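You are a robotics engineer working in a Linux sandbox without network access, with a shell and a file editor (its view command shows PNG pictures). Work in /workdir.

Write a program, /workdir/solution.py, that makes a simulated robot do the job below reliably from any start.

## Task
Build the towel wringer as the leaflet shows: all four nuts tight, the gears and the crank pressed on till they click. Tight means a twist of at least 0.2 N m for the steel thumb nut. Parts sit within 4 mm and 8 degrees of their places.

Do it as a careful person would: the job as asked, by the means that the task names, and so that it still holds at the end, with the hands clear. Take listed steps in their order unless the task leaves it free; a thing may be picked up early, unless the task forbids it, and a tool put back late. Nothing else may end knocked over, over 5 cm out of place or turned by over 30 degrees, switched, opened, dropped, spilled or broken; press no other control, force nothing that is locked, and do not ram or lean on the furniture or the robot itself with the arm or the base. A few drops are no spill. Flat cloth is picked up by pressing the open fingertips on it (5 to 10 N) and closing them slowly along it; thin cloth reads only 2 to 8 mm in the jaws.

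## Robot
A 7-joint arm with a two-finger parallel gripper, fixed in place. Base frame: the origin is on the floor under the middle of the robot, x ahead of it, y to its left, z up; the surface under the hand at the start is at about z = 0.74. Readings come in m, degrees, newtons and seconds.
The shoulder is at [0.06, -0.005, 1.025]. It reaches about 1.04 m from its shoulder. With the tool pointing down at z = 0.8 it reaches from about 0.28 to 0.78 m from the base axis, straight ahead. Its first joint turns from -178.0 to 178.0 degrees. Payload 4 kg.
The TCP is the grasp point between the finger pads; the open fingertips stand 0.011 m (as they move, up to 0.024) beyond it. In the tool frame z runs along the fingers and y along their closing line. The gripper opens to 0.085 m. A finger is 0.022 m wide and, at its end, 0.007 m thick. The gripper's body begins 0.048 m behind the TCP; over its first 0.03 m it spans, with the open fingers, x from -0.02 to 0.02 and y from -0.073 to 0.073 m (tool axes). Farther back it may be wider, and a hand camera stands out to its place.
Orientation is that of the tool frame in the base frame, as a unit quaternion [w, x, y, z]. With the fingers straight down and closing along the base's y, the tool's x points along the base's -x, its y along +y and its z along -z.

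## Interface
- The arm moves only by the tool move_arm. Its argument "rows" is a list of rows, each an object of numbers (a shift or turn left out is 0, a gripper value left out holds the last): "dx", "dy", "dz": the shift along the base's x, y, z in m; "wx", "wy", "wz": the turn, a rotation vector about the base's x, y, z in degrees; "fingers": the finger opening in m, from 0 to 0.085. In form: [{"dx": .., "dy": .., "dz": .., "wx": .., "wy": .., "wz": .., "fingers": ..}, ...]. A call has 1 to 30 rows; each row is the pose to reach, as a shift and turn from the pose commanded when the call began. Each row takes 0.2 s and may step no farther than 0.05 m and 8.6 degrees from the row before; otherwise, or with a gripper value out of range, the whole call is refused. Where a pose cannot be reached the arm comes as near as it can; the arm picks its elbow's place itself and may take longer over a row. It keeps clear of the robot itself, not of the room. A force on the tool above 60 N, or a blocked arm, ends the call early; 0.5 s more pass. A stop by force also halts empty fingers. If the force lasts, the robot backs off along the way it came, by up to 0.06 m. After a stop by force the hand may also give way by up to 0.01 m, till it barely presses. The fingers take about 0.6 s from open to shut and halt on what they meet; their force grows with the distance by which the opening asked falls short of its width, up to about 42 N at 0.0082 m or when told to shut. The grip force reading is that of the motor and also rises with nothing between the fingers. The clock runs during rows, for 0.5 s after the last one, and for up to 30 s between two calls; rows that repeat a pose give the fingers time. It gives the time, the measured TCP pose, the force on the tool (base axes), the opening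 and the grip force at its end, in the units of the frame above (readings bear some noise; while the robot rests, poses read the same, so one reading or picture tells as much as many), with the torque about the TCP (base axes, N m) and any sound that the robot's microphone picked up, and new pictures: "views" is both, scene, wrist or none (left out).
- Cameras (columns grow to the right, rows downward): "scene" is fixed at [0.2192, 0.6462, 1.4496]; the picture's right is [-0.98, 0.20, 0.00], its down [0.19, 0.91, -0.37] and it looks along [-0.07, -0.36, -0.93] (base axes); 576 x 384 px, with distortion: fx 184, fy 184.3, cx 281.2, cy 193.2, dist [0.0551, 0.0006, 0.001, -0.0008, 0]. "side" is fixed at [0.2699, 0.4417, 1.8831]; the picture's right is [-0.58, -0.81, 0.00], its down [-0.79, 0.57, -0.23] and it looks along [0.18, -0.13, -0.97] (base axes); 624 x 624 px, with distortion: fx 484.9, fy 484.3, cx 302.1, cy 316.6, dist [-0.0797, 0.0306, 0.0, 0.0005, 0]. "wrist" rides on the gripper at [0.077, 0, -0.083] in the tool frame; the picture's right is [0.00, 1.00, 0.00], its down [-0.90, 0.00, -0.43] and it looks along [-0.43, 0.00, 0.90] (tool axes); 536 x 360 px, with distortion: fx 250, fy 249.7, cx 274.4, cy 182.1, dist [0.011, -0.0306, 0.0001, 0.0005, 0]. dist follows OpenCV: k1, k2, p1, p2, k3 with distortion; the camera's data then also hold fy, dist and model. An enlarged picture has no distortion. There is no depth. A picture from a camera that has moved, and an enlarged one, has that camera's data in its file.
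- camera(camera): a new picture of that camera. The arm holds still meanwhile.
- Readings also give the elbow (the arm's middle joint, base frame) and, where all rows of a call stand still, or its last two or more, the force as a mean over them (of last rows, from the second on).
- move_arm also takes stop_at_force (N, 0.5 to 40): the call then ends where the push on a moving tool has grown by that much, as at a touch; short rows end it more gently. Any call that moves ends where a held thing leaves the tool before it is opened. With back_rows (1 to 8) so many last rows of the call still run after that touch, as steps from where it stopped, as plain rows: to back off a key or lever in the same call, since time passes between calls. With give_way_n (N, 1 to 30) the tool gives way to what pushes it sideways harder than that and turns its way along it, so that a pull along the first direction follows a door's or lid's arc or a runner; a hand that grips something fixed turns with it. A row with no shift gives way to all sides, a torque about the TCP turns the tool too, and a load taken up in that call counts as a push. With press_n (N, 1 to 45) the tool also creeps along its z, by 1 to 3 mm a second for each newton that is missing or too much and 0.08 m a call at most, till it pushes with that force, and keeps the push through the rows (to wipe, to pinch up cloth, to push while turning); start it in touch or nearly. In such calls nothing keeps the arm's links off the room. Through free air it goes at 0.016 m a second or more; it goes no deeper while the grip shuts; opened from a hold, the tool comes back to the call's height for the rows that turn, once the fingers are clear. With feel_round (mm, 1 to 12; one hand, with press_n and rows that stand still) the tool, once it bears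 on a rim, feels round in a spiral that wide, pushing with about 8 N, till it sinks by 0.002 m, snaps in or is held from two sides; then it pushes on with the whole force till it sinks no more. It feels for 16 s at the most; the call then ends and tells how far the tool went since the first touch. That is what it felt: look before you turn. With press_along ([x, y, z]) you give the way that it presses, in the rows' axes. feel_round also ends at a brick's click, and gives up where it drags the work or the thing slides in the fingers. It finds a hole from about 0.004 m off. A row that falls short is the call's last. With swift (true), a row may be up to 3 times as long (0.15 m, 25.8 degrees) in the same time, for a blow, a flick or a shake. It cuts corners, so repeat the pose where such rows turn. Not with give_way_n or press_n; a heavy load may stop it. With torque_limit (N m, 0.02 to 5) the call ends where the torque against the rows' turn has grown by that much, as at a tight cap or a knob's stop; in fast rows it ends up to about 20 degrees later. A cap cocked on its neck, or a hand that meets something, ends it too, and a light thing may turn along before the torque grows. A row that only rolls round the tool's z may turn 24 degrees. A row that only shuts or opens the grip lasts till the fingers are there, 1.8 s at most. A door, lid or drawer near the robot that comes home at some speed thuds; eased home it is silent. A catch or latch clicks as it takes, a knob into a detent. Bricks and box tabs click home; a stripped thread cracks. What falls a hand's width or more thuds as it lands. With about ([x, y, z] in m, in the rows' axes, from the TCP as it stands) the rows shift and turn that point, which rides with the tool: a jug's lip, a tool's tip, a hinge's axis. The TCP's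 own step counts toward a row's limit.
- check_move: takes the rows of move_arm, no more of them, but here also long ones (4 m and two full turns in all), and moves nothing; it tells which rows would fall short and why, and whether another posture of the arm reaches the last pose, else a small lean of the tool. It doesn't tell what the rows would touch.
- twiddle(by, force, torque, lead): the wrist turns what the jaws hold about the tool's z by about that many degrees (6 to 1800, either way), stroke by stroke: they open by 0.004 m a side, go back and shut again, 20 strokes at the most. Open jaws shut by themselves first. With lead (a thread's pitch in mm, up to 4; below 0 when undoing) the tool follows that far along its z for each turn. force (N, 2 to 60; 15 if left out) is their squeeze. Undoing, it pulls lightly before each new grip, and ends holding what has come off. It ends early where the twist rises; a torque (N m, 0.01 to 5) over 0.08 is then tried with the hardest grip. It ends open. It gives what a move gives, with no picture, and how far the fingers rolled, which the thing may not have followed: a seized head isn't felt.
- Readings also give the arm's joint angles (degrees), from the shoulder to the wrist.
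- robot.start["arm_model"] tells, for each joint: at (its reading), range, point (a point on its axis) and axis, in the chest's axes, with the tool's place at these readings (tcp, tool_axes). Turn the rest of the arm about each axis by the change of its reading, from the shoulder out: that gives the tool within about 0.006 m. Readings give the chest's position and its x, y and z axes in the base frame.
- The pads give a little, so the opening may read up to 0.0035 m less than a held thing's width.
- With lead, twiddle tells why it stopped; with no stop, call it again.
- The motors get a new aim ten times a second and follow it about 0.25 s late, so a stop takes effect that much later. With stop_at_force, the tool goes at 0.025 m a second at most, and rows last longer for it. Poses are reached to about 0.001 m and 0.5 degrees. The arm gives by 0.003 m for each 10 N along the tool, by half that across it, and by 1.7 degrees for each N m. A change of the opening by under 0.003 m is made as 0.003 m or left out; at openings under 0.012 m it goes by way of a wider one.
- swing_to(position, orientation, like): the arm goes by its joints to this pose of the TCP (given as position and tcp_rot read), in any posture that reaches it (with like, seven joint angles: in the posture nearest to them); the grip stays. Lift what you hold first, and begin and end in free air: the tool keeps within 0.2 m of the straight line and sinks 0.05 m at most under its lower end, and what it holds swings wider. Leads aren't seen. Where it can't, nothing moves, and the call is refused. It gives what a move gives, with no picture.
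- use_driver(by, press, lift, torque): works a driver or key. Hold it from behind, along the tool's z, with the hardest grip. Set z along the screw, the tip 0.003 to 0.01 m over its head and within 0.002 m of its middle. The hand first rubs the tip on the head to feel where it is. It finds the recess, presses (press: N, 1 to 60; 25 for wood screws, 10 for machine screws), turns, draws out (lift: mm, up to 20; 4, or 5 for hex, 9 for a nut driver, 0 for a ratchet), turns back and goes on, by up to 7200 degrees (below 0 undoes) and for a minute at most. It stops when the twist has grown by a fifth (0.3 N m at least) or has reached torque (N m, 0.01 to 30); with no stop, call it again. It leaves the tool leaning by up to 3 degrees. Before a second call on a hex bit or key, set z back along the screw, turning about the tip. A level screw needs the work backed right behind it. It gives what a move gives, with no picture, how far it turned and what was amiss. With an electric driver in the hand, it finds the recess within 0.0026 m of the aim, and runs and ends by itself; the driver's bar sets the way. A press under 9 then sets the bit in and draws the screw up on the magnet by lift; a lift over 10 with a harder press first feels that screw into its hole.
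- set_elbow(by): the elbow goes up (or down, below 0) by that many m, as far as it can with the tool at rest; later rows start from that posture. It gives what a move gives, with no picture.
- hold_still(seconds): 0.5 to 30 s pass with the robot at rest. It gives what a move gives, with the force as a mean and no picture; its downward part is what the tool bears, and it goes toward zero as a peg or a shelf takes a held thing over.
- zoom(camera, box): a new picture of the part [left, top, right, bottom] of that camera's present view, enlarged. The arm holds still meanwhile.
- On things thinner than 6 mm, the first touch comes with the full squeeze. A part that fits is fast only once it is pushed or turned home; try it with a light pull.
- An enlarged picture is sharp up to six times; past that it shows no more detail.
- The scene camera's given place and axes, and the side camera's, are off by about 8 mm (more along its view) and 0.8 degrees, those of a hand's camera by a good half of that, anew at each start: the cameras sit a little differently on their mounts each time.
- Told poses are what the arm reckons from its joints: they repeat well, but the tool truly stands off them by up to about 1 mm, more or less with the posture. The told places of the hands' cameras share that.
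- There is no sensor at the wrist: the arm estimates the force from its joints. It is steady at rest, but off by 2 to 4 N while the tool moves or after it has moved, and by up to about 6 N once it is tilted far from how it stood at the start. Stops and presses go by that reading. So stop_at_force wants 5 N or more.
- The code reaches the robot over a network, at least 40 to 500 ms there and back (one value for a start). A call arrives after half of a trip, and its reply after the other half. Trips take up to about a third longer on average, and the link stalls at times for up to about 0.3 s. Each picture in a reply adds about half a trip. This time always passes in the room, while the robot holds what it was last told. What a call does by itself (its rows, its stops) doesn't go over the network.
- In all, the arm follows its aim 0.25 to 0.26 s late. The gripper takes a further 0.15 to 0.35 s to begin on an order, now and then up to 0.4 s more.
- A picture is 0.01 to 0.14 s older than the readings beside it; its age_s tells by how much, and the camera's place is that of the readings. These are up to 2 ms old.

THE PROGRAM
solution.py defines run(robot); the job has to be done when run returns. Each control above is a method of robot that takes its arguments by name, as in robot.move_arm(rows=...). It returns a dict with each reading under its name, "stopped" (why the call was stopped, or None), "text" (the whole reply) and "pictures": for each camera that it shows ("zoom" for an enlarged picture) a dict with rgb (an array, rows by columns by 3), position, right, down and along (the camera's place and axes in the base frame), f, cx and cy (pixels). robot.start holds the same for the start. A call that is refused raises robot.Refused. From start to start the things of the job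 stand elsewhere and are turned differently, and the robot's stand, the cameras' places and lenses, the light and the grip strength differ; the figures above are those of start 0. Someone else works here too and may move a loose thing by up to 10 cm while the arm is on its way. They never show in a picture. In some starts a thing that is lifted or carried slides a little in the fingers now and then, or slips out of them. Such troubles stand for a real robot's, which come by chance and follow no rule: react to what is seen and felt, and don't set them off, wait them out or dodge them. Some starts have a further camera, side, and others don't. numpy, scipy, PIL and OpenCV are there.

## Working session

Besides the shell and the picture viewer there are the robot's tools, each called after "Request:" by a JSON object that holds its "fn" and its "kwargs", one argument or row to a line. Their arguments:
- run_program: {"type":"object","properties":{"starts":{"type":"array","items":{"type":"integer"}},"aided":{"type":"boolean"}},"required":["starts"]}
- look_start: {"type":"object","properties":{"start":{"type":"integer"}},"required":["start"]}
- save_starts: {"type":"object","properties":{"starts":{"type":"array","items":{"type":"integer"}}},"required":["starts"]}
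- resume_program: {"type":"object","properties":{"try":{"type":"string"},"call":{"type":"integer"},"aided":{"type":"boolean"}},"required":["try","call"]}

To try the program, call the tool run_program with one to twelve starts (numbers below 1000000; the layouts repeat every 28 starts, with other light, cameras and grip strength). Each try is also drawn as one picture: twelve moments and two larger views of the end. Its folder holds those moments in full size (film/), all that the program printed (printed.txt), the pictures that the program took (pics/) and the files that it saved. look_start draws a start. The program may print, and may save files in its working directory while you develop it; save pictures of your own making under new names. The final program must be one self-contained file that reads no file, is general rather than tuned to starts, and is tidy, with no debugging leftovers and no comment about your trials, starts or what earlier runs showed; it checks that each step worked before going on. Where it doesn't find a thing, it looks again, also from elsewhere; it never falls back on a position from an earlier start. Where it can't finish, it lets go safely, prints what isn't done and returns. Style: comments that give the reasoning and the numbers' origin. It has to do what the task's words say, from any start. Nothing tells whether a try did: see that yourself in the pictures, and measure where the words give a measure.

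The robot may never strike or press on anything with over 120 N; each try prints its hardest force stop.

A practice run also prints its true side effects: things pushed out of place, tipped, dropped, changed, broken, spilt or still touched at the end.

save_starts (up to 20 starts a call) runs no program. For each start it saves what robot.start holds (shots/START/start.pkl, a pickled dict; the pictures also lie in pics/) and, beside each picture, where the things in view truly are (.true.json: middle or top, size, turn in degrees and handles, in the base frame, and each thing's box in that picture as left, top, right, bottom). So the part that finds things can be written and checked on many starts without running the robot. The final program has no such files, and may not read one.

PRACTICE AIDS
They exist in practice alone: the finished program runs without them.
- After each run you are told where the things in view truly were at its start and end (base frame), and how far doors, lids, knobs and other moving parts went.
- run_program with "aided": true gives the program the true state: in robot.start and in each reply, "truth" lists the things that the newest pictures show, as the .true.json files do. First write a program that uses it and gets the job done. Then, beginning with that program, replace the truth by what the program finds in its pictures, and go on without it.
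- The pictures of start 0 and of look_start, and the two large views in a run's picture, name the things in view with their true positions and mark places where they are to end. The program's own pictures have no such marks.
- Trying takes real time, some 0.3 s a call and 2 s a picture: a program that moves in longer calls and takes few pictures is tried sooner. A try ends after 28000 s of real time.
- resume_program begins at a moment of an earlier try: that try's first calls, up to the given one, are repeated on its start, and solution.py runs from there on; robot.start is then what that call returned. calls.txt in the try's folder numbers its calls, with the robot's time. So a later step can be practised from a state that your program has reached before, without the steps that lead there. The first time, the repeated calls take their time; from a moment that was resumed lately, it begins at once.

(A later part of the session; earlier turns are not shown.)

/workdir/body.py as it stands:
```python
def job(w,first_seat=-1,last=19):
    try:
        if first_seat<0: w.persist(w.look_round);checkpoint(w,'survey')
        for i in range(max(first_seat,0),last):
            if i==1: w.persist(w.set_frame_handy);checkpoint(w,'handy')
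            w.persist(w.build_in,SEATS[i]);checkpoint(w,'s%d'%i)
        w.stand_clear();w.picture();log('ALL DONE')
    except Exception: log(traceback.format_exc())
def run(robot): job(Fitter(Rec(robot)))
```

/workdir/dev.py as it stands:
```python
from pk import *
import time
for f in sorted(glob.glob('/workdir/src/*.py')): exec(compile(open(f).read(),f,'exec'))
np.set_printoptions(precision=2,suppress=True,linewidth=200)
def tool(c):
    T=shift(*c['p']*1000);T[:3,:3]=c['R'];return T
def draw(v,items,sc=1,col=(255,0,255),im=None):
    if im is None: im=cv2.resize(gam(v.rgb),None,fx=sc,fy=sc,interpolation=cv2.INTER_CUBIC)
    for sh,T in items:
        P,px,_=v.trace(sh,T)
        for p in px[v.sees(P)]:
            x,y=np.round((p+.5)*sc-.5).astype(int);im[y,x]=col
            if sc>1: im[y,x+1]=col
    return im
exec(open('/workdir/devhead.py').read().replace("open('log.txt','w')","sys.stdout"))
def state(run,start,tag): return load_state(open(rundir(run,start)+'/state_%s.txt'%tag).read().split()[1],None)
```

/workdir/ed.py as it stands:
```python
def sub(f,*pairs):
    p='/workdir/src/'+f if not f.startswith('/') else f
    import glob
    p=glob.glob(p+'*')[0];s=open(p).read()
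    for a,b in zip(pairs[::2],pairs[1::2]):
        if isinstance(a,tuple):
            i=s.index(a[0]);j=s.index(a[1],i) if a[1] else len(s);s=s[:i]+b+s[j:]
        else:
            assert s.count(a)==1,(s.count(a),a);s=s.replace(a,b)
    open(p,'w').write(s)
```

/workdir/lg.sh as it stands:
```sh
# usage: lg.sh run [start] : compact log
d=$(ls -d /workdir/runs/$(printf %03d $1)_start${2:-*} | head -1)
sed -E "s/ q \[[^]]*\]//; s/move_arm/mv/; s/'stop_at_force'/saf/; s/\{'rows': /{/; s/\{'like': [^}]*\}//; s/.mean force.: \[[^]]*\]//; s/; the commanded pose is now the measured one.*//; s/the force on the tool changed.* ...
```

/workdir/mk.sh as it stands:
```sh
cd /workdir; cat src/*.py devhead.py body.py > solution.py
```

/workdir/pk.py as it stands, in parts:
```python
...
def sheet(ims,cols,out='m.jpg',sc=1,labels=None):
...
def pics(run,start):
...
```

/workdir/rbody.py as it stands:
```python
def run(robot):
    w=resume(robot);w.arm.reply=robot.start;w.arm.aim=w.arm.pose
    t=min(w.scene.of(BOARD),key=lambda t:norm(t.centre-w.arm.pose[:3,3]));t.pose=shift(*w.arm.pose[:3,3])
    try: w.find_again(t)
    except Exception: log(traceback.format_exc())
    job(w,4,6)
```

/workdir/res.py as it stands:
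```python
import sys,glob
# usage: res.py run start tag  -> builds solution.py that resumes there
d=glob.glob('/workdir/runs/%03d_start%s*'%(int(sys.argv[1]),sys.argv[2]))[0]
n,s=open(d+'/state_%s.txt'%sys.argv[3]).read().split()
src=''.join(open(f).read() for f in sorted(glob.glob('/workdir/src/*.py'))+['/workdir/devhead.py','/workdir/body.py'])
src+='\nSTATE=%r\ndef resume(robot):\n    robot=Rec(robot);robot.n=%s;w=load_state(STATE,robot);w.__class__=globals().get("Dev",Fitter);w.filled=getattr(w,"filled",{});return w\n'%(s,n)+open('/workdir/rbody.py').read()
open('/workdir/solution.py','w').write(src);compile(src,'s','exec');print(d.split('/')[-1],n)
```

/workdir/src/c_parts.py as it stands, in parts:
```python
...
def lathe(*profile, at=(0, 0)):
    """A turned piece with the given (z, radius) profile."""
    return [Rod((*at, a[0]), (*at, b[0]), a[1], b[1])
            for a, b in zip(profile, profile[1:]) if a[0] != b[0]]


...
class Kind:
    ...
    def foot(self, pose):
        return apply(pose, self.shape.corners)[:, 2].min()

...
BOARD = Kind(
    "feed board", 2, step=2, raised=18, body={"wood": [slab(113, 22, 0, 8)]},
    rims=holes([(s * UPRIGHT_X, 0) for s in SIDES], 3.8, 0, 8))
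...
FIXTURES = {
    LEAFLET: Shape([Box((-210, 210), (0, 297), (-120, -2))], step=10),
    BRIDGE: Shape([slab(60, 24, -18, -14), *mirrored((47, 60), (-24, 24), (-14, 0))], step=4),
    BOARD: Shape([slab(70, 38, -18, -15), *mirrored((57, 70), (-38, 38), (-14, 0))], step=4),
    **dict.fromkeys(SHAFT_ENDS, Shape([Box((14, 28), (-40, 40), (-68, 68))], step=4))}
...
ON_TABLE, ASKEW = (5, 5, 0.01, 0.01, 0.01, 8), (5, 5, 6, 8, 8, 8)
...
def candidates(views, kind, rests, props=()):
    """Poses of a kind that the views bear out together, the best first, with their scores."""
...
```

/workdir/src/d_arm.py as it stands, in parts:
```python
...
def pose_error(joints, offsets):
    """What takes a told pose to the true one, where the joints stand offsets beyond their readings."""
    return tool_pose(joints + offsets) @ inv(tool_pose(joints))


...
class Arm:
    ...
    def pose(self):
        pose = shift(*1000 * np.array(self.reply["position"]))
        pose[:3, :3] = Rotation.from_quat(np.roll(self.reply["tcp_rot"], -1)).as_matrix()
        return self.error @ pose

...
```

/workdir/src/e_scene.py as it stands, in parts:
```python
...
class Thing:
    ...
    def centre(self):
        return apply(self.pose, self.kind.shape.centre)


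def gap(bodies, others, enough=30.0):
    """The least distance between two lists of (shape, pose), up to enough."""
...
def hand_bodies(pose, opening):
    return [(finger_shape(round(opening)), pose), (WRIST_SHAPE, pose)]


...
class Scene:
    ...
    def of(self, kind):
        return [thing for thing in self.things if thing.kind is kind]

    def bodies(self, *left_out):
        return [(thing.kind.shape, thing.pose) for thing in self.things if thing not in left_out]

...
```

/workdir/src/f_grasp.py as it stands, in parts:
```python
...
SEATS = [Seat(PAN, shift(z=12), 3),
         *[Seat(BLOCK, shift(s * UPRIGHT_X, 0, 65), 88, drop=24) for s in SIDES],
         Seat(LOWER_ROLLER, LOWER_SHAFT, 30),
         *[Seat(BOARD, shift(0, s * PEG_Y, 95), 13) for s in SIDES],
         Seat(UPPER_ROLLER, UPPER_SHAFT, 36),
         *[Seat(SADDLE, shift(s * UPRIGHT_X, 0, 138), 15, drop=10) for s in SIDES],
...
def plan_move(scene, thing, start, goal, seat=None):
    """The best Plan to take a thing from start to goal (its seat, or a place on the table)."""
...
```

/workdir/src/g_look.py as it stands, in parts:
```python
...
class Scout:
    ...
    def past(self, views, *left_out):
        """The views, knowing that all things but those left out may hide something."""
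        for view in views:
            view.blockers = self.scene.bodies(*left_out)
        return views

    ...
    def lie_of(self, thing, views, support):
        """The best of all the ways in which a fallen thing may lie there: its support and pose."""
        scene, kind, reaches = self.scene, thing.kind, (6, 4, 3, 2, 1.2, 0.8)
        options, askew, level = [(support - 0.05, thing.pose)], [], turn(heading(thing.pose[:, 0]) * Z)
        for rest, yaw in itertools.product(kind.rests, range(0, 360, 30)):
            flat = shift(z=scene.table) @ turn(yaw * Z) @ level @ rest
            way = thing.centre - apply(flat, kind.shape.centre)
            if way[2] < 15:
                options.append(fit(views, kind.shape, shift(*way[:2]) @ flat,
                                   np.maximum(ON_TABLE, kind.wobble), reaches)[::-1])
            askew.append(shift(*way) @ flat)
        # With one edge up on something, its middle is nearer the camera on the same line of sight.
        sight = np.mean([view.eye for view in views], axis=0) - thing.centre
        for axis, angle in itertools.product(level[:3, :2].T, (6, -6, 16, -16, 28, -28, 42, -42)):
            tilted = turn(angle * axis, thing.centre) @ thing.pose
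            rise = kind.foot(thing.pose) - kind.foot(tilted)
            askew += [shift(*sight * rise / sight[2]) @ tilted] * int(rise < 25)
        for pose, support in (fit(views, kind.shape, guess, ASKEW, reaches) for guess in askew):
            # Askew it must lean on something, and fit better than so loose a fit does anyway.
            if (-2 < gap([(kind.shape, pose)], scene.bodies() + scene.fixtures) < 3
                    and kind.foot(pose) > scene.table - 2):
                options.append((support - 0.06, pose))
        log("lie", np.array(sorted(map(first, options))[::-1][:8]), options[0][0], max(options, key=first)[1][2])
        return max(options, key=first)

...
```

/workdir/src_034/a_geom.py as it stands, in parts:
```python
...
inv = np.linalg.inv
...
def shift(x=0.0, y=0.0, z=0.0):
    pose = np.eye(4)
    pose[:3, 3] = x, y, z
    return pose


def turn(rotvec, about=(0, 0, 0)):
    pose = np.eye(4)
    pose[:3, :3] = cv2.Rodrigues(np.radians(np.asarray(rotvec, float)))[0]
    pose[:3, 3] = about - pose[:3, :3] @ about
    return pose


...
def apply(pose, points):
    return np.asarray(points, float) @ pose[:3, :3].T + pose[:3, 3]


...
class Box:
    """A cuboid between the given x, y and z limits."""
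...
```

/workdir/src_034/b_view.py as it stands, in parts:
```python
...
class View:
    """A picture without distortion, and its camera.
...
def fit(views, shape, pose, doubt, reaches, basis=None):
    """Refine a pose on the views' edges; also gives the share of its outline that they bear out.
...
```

View /workdir/runs/040_start86/film.png

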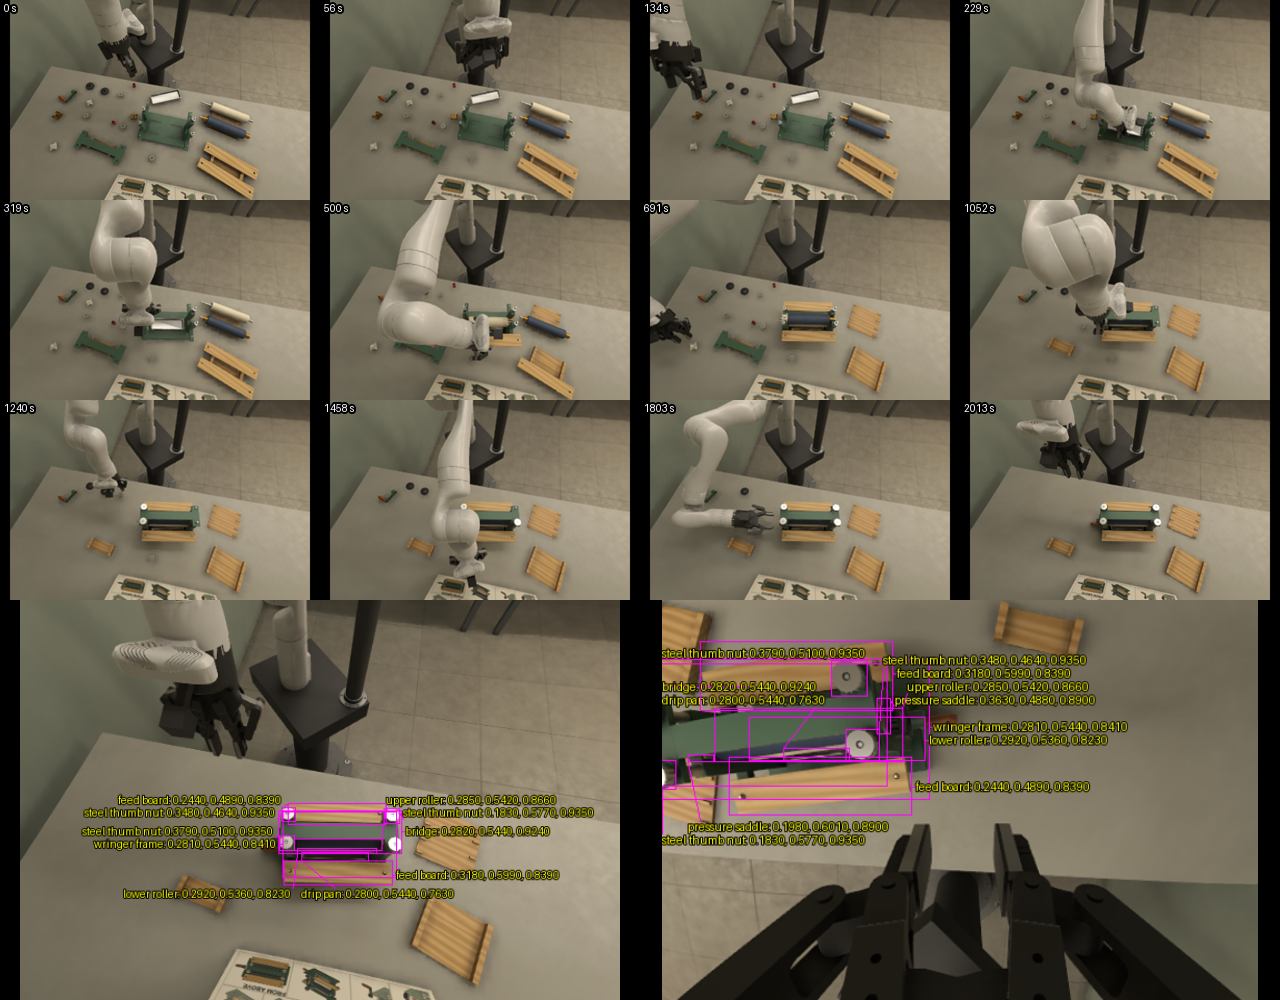

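```bash
cd /workdir && python - <<'E'
from ed import sub
sub('d_','lathe((-78, 39)','lathe((-90, 39)','Box((-54, -38), (-17, 17), (-136, -99))','Box((-58, -37), (-20, 20), (-136, -80))')
E
python res.py 34 94 s3
```

```text
034_start94 243
```

Request:
{"fn": "resume_program", "kwargs": {
  "try": "034_start94",
  "call": 259,
  "aided": true
}}

```text
start 94: the program ran to its end; ended at 892 s after 109 calls; force stops 0; side effects: none; picture: runs/041_start94/film.png
truly, at the start (base frame, m): wringer frame middle [0.585, 0.282, 0.841], turned -1.0 degrees; drip pan middle [0.367, 0.224, 0.751], turned -86.0 degrees; bearing block middle [0.579, -0.209, 0.753], turned -162.0 degrees; pressure saddle middle [0.756, 0.148, 0.752], turned -27.0 degrees; coil spring middle [0.355, 0.102, 0.753], turned -67.0 degrees; bearing block middle [0.344, -0.064, 0.753], turned -180.0 degrees; pressure saddle middle [0.366, -0.001, 0.752], turned -79.0 degrees; coil spring middle [0.691, 0.116, 0.753], turned 84.0 degrees; lower roller middle [0.393, 0.505, 0.768], turned 179.0 degrees; upper roller middle [0.473, 0.512, 0.768], turned 178.0 degrees; feed board middle [0.693, 0.515, 0.762], turned -82.0 degrees; feed board middle [0.768, 0.525, 0.762], turned -82.0 degrees; bridge middle [0.667, -0.058, 0.762], turned -84.0 degrees; steel thumb nut middle [0.675, -0.223, 0.747], turned -7.0 degrees; steel thumb nut middle [0.483, 0.085, 0.747], turned -39.0 degrees; steel thumb nut middle [0.408, -0.322, 0.747], turned -161.0 degrees
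truly, at the end (base frame, m): wringer frame middle [0.566, 0.19, 0.841], turned 55.0 degrees; drip pan middle [0.567, 0.19, 0.763], turned 55.0 degrees; bearing block middle [0.508, 0.108, 0.818], turned -125.0 degrees; pressure saddle middle [0.756, 0.148, 0.752], turned -27.0 degrees; coil spring middle [0.355, 0.102, 0.753], turned -67.0 degrees; bearing block middle [0.624, 0.272, 0.818], turned -125.0 degrees; pressure saddle middle [0.366, -0.001, 0.752], turned -79.0 degrees; coil spring middle [0.691, 0.116, 0.753], turned 84.0 degrees; lower roller middle [0.558, 0.178, 0.823], turned 145.0 degrees; upper roller middle [0.473, 0.512, 0.768], turned 178.0 degrees; feed board middle [0.62, 0.151, 0.839], turned -125.0 degrees; feed board middle [0.512, 0.228, 0.839], turned 55.0 degrees; bridge middle [0.667, -0.058, 0.762], turned -84.0 degrees; steel thumb nut middle [0.675, -0.223, 0.747], turned -7.0 degrees; steel thumb nut middle [0.451, -0.085, 0.747], turned -61.0 degrees; steel thumb nut middle [0.408, -0.322, 0.747], turned -161.0 degrees
```

```bash
cd /workdir && W=130 sh lg.sh 41 94 | grep -v '^ #\|^route\|^feel' | cut -c1-120 | head -50
```

```text
candidate feed board 0.55 [654.33 511.6 744.03]
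close_up feed board [653.81 511.24 740.03] [-0.52 -0.36 -0. ] [-0. 0. -0.06] 0.53 0.99
close_up feed board [653.91 511.25 740.03] [0.1 0.01 0. ] [-0. 0. 0.02] 0.45 0.98
lie [0.45 0.45 0.4 0.08 0.08 0.08 0.08 0.08] 0.40318841083553897 [ -0. 0. 1. 740.03]
candidate feed board 0.55 [654.35 511.6 744.03]
close_up feed board [654.18 511.54 740.03] [-0.17 -0.06 0. ] [ 0. -0. -0.1] 0.37 0.96
close_up feed board [654.15 511.31 740.03] [-0.03 -0.22 0. ] [ 0. -0. 0.02] 0.46 0.98
lie [0.46 0.45 0.41 0.08 0.08 0.07 0.07 0.07] 0.40579943542012736 [ 0. -0. 1. 740.03]
candidate feed board 0.53 [650.52 507.83 762.03]
close_up feed board [652.73 508.54 758.03] [2.2 0.71 0. ] [-0. -0. -0.] 0.36 0.96
close_up feed board [649.95 507.81 758.03] [-2.78 -0.74 0. ] [ 0. -0. -0.15] 0.42 0.94
lie [0.42 0.37 0.02 0.02] 0.3651660836547244 [ 0.01 -0.02 1. 760.82]
candidate feed board 0.53 [650.48 508.08 762.03]
close_up feed board [650.16 508.62 758.03] [-0.31 0.53 0. ] [ 0. -0. -0.18] 0.52 0.99
close_up feed board [649.89 508.21 758.03] [-0.27 -0.41 0. ] [ 0. -0. 0.04] 0.39 0.96
lie [0.51 0.34 0.03 0.03] 0.33570731880717675 [ -0.02 -0.26 0.97 756.57]
candidate feed board 0.26 [675.87 507.98 744.03]
close_up feed board [675.95 508.43 740.03] [0.08 0.45 0. ] [-0. -0. -0.66] 0.17 0.83
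candidate feed board 0.26 [663.94 510.68 762.03]
close_up feed board [662.55 512.21 758.03] [-1.39 1.53 0. ] [ 0. 0. -0.08] 0.14 0.96
candidate feed board 0.25 [679.07 507.94 744.03]
close_up feed board [678.59 509.04 740.03] [-0.47 1.1 -0. ] [-0. 0. -0.27] 0.16 0.84
candidate feed board 0.23 [694.43 502.44 744.03]
close_up feed board [694.38 502.06 740.03] [-0.05 -0.39 0. ] [ 0. -0. 0.05] 0.14 0.88
candidate feed board 0.23 [692.56 503.1 744.03]
close_up feed board [692.12 503.16 740.03] [-0.44 0.06 -0. ] [-0. -0. -0.] 0.12 0.89
candidate feed board 0.22 [673.18 509.37 762.03]
close_up feed board [672.37 508.43 758.03] [-0.81 -0.94 -0. ] [0. 0. 0.24] 0.17 0.81
candidate feed board 0.21 [694.51 531.29 744.03]
close_up feed board [694.36 531.73 740.03] [-0.14 0.44 0. ] [-0. 0. 0.21] 0.15 0.85
candidate feed board 0.26 [697.75 500.39 768.77]
close_up feed board [698.55 500.57 765.79] [0.77 0.12 1.02] [ 0.64 1.15 -0.05] 0.17 0.95
candidate feed board 0.23 [693.22 506.16 768.78]
close_up feed board [693.32 506.13 764.61] [-0.04 -0.08 -0.17] [-1.12 0.83 -0.35] 0.15 0.95
candidate feed board 0.21 [658.32 497.14 755.81]
close_up feed board [657.14 498.4 752.28] [-0.77 1.28 0.45] [-1.27 -2.21 -0.88] 0.16 0.86
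take feed board 1.7 [650.19 507.5 760.44] [17.56 0. 17.82] [ 0.17 0. -0.98] 14.0 0
close_up feed board [651.39 508.26 756.57] [0.16 0.68 0. ] [ 0. 0. -0.31] 0.45 0.87
close_up feed board [651.4 508.4 756.57] [ 0.01 0.14 -0. ] [-0. -0. -0.19] 0.49 0.88
gripped feed board 44.699999999999996 [-0.23 0.01 0.16]
hold [ 0.2 -1.1 -0. ] [ 1.6 -0.4 -0.1] 0.37 [1.7 0.2 8.8] [-1. 1. -0.1] 0.63 SLID
hold [ 0.2 -0.3 -0. ] [-0.7 0.4 0.1] 0.67 [-0.9 0.3 2.5] [-1.8 3.9 -0.6] 0.49 
frame [-0.64 -0.02] [-0.08] 0.57 229
hold [ 0.1 -0.3 -0. ] [ 0.2 0. -0.1] 0.68 [-0.4 0.3 2.7] [-3.1 4.2 -0.9] 0.57 
frame [ 0.09 -0.24] [-0.06] 0.59 175
slid to 2.2 of -1.5
FELT to 1.8
hold [-0. -0.3 0. ] [-1.6 0.7 0.3] 0.70 [-0.1 -0.3 -0. ] [-2.3 1. 0.3] 0.70 
frame [-0.21 0.05] [-0.03] 0.57 234
hold [ 0. -0.2 -0. ] [-1.2 0.9 0.2] 0.67 [-0.1 -0.1 -0. ] [-2.1 1.2 0.1] 0.68 
```

```bash
cd /workdir && cat > t.py <<'E'
exec(open('dev.py').read())
w=state(34,94,'s3');sc=w.scene
t=min(sc.of(BOARD),key=lambda t:t.centre[0]);home=t.pose;sc.things.remove(t)
P=pics(41,94)
def vw(p):
    v=View(p,w.white,w.mount,pose_error(p['q'],w.arm.offsets));v.hand=hand_bodies(tool(p),85)[:1];return v
V=w.past([vw(p) for p in P[:4]])
print([x for x in P[0]['truth'] if 'board' in x['name']])
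p0=candidates(V[:2],BOARD,[shift(z=sc.table)@BOARD.rests[0]])[0][1];th=Thing(BOARD,p0);views=V[2:]
sight=np.mean([v.eye for v in views],0)-th.centre;R=[]
for a in (-42,-28,-16,-6,0,6,16,28,42):
    T=turn(a*p0[:3,0],th.centre)@p0;T=shift(*sight*(BOARD.foot(p0)-BOARD.foot(T))/sight[2])@T
    p,s=fit(views,BOARD.shape,T,ASKEW,(6,4,3,2,1.2,.8));R.append((s,p))
    print(a,round(s,2),apply(inv(home)@p,4*Z),p[2],round(BOARD.foot(p)-sc.table,1),round(gap([(BOARD.shape,p)],sc.fixtures),1))
p=max(R,key=first)[1]
sheet([draw(v,[(BOARD.shape,p),(FIXTURES[BOARD],home)],2)[100:620] for v in views],1,sc=.8)
E
python t.py
```

```text
[{'name': 'feed board', 'centre': [0.655, 0.509, 0.754], 'size': [0.226, 0.044, 0.008], 'yaw': -82.0, 'tilt': 29, 'foot_top_z': [0.74, 0.769]}, {'name': 'feed board', 'centre': [0.768, 0.525, 0.762], 'size': [0.226, 0.044, 0.008], 'yaw': -82.0, 'tilt': 0, 'foot_top_z': [0.758, 0.766]}]
-42 0.76 [-1.34 38.81 -2.88] [ -0.    -0.5    0.86 751.68] 0.2 -3.7
-28 0.76 [-1.34 38.81 -2.9 ] [ -0.    -0.5    0.87 751.66] 0.2 -3.7
-16 0.76 [-1.34 38.81 -2.92] [ -0.    -0.5    0.87 751.64] 0.2 -3.7
-6 0.76 [-1.34 38.8  -2.93] [ -0.    -0.5    0.87 751.62] 0.3 -3.6
0 0.76 [-1.34 38.8  -2.94] [ -0.    -0.5    0.87 751.61] 0.3 -3.6
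6 0.76 [-1.34 38.79 -2.94] [ -0.    -0.49   0.87 751.61] 0.3 -3.6
16 0.45 [  0.99  37.38 -13.23] [  0.01  -0.06   1.   740.8 ] -1.8 -5.9
28 0.45 [-1.72 41.09 -1.41] [ -0.01   0.14   0.99 752.66] 8.5 -5.0
42 0.23 [-3.85 43.26  3.91] [ -0.02   0.57   0.82 758.66] 3.6 -4.9
```

View /workdir/m.jpg

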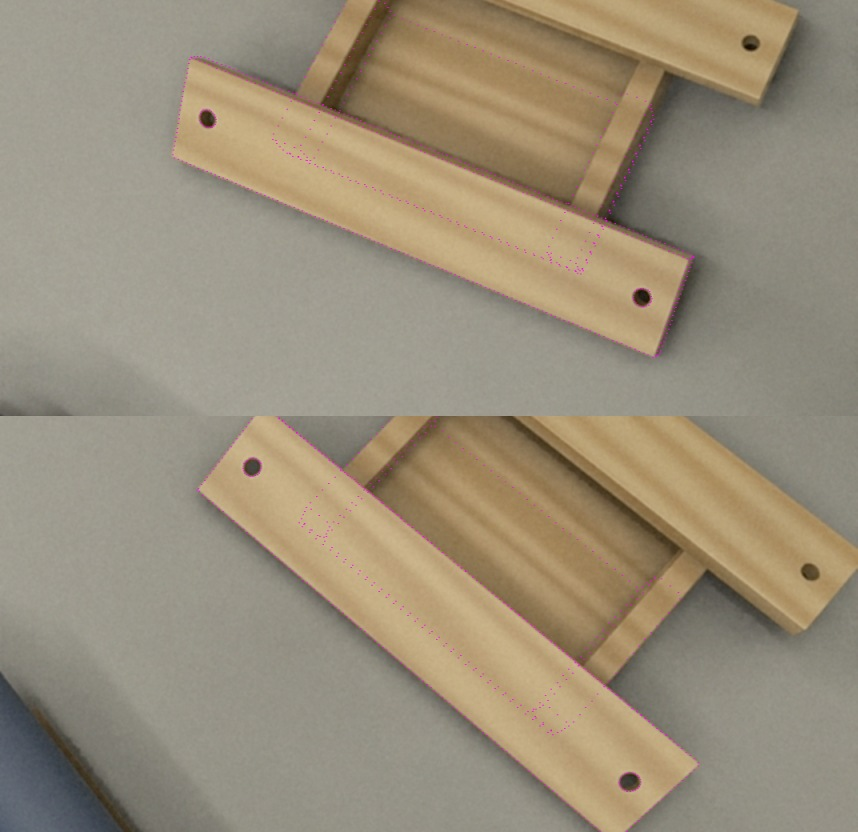

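```bash
cd /workdir && python - <<'E'
from ed import sub
sub('g_','''            if (-2 < gap([(kind.shape, pose)], scene.bodies() + scene.fixtures) < 3
                    and kind.foot(pose) > scene.table - 2):
''','''            body = [(kind.shape, pose)]
            if (gap(body, scene.bodies() + scene.fixtures) < 3
                    and min(gap(body, scene.bodies()), kind.foot(pose) - scene.table) > -2):
''')
E
cat >> t.py <<'E'
s,th.pose=w.lie_of(th,views,0.45);sc.things.append(th)
pl=plan_move(sc,th,th.pose,sc.frame.pose@SEATS[4].pose,SEATS[4]);print(pl.cost,pl.grasp.pose,pl.pick.play)
E
python t.py | tail -6; sh mk.sh
```

```text
42 0.23 [-3.85 43.26  3.91] [ -0.02   0.57   0.82 758.66] 3.6 -4.9
lie [0.7 0.7 0.7 0.7 0.7 0.7 0.7 0.7] 0.4 [ -0.    -0.5    0.86 751.68]
7.892614494468926 [[ 1.    0.    0.   35.  ]
 [ 0.   -0.98 -0.17  3.25]
 [ 0.    0.17 -0.98 22.42]
 [ 0.    0.    0.    1.  ]] 14.0
```

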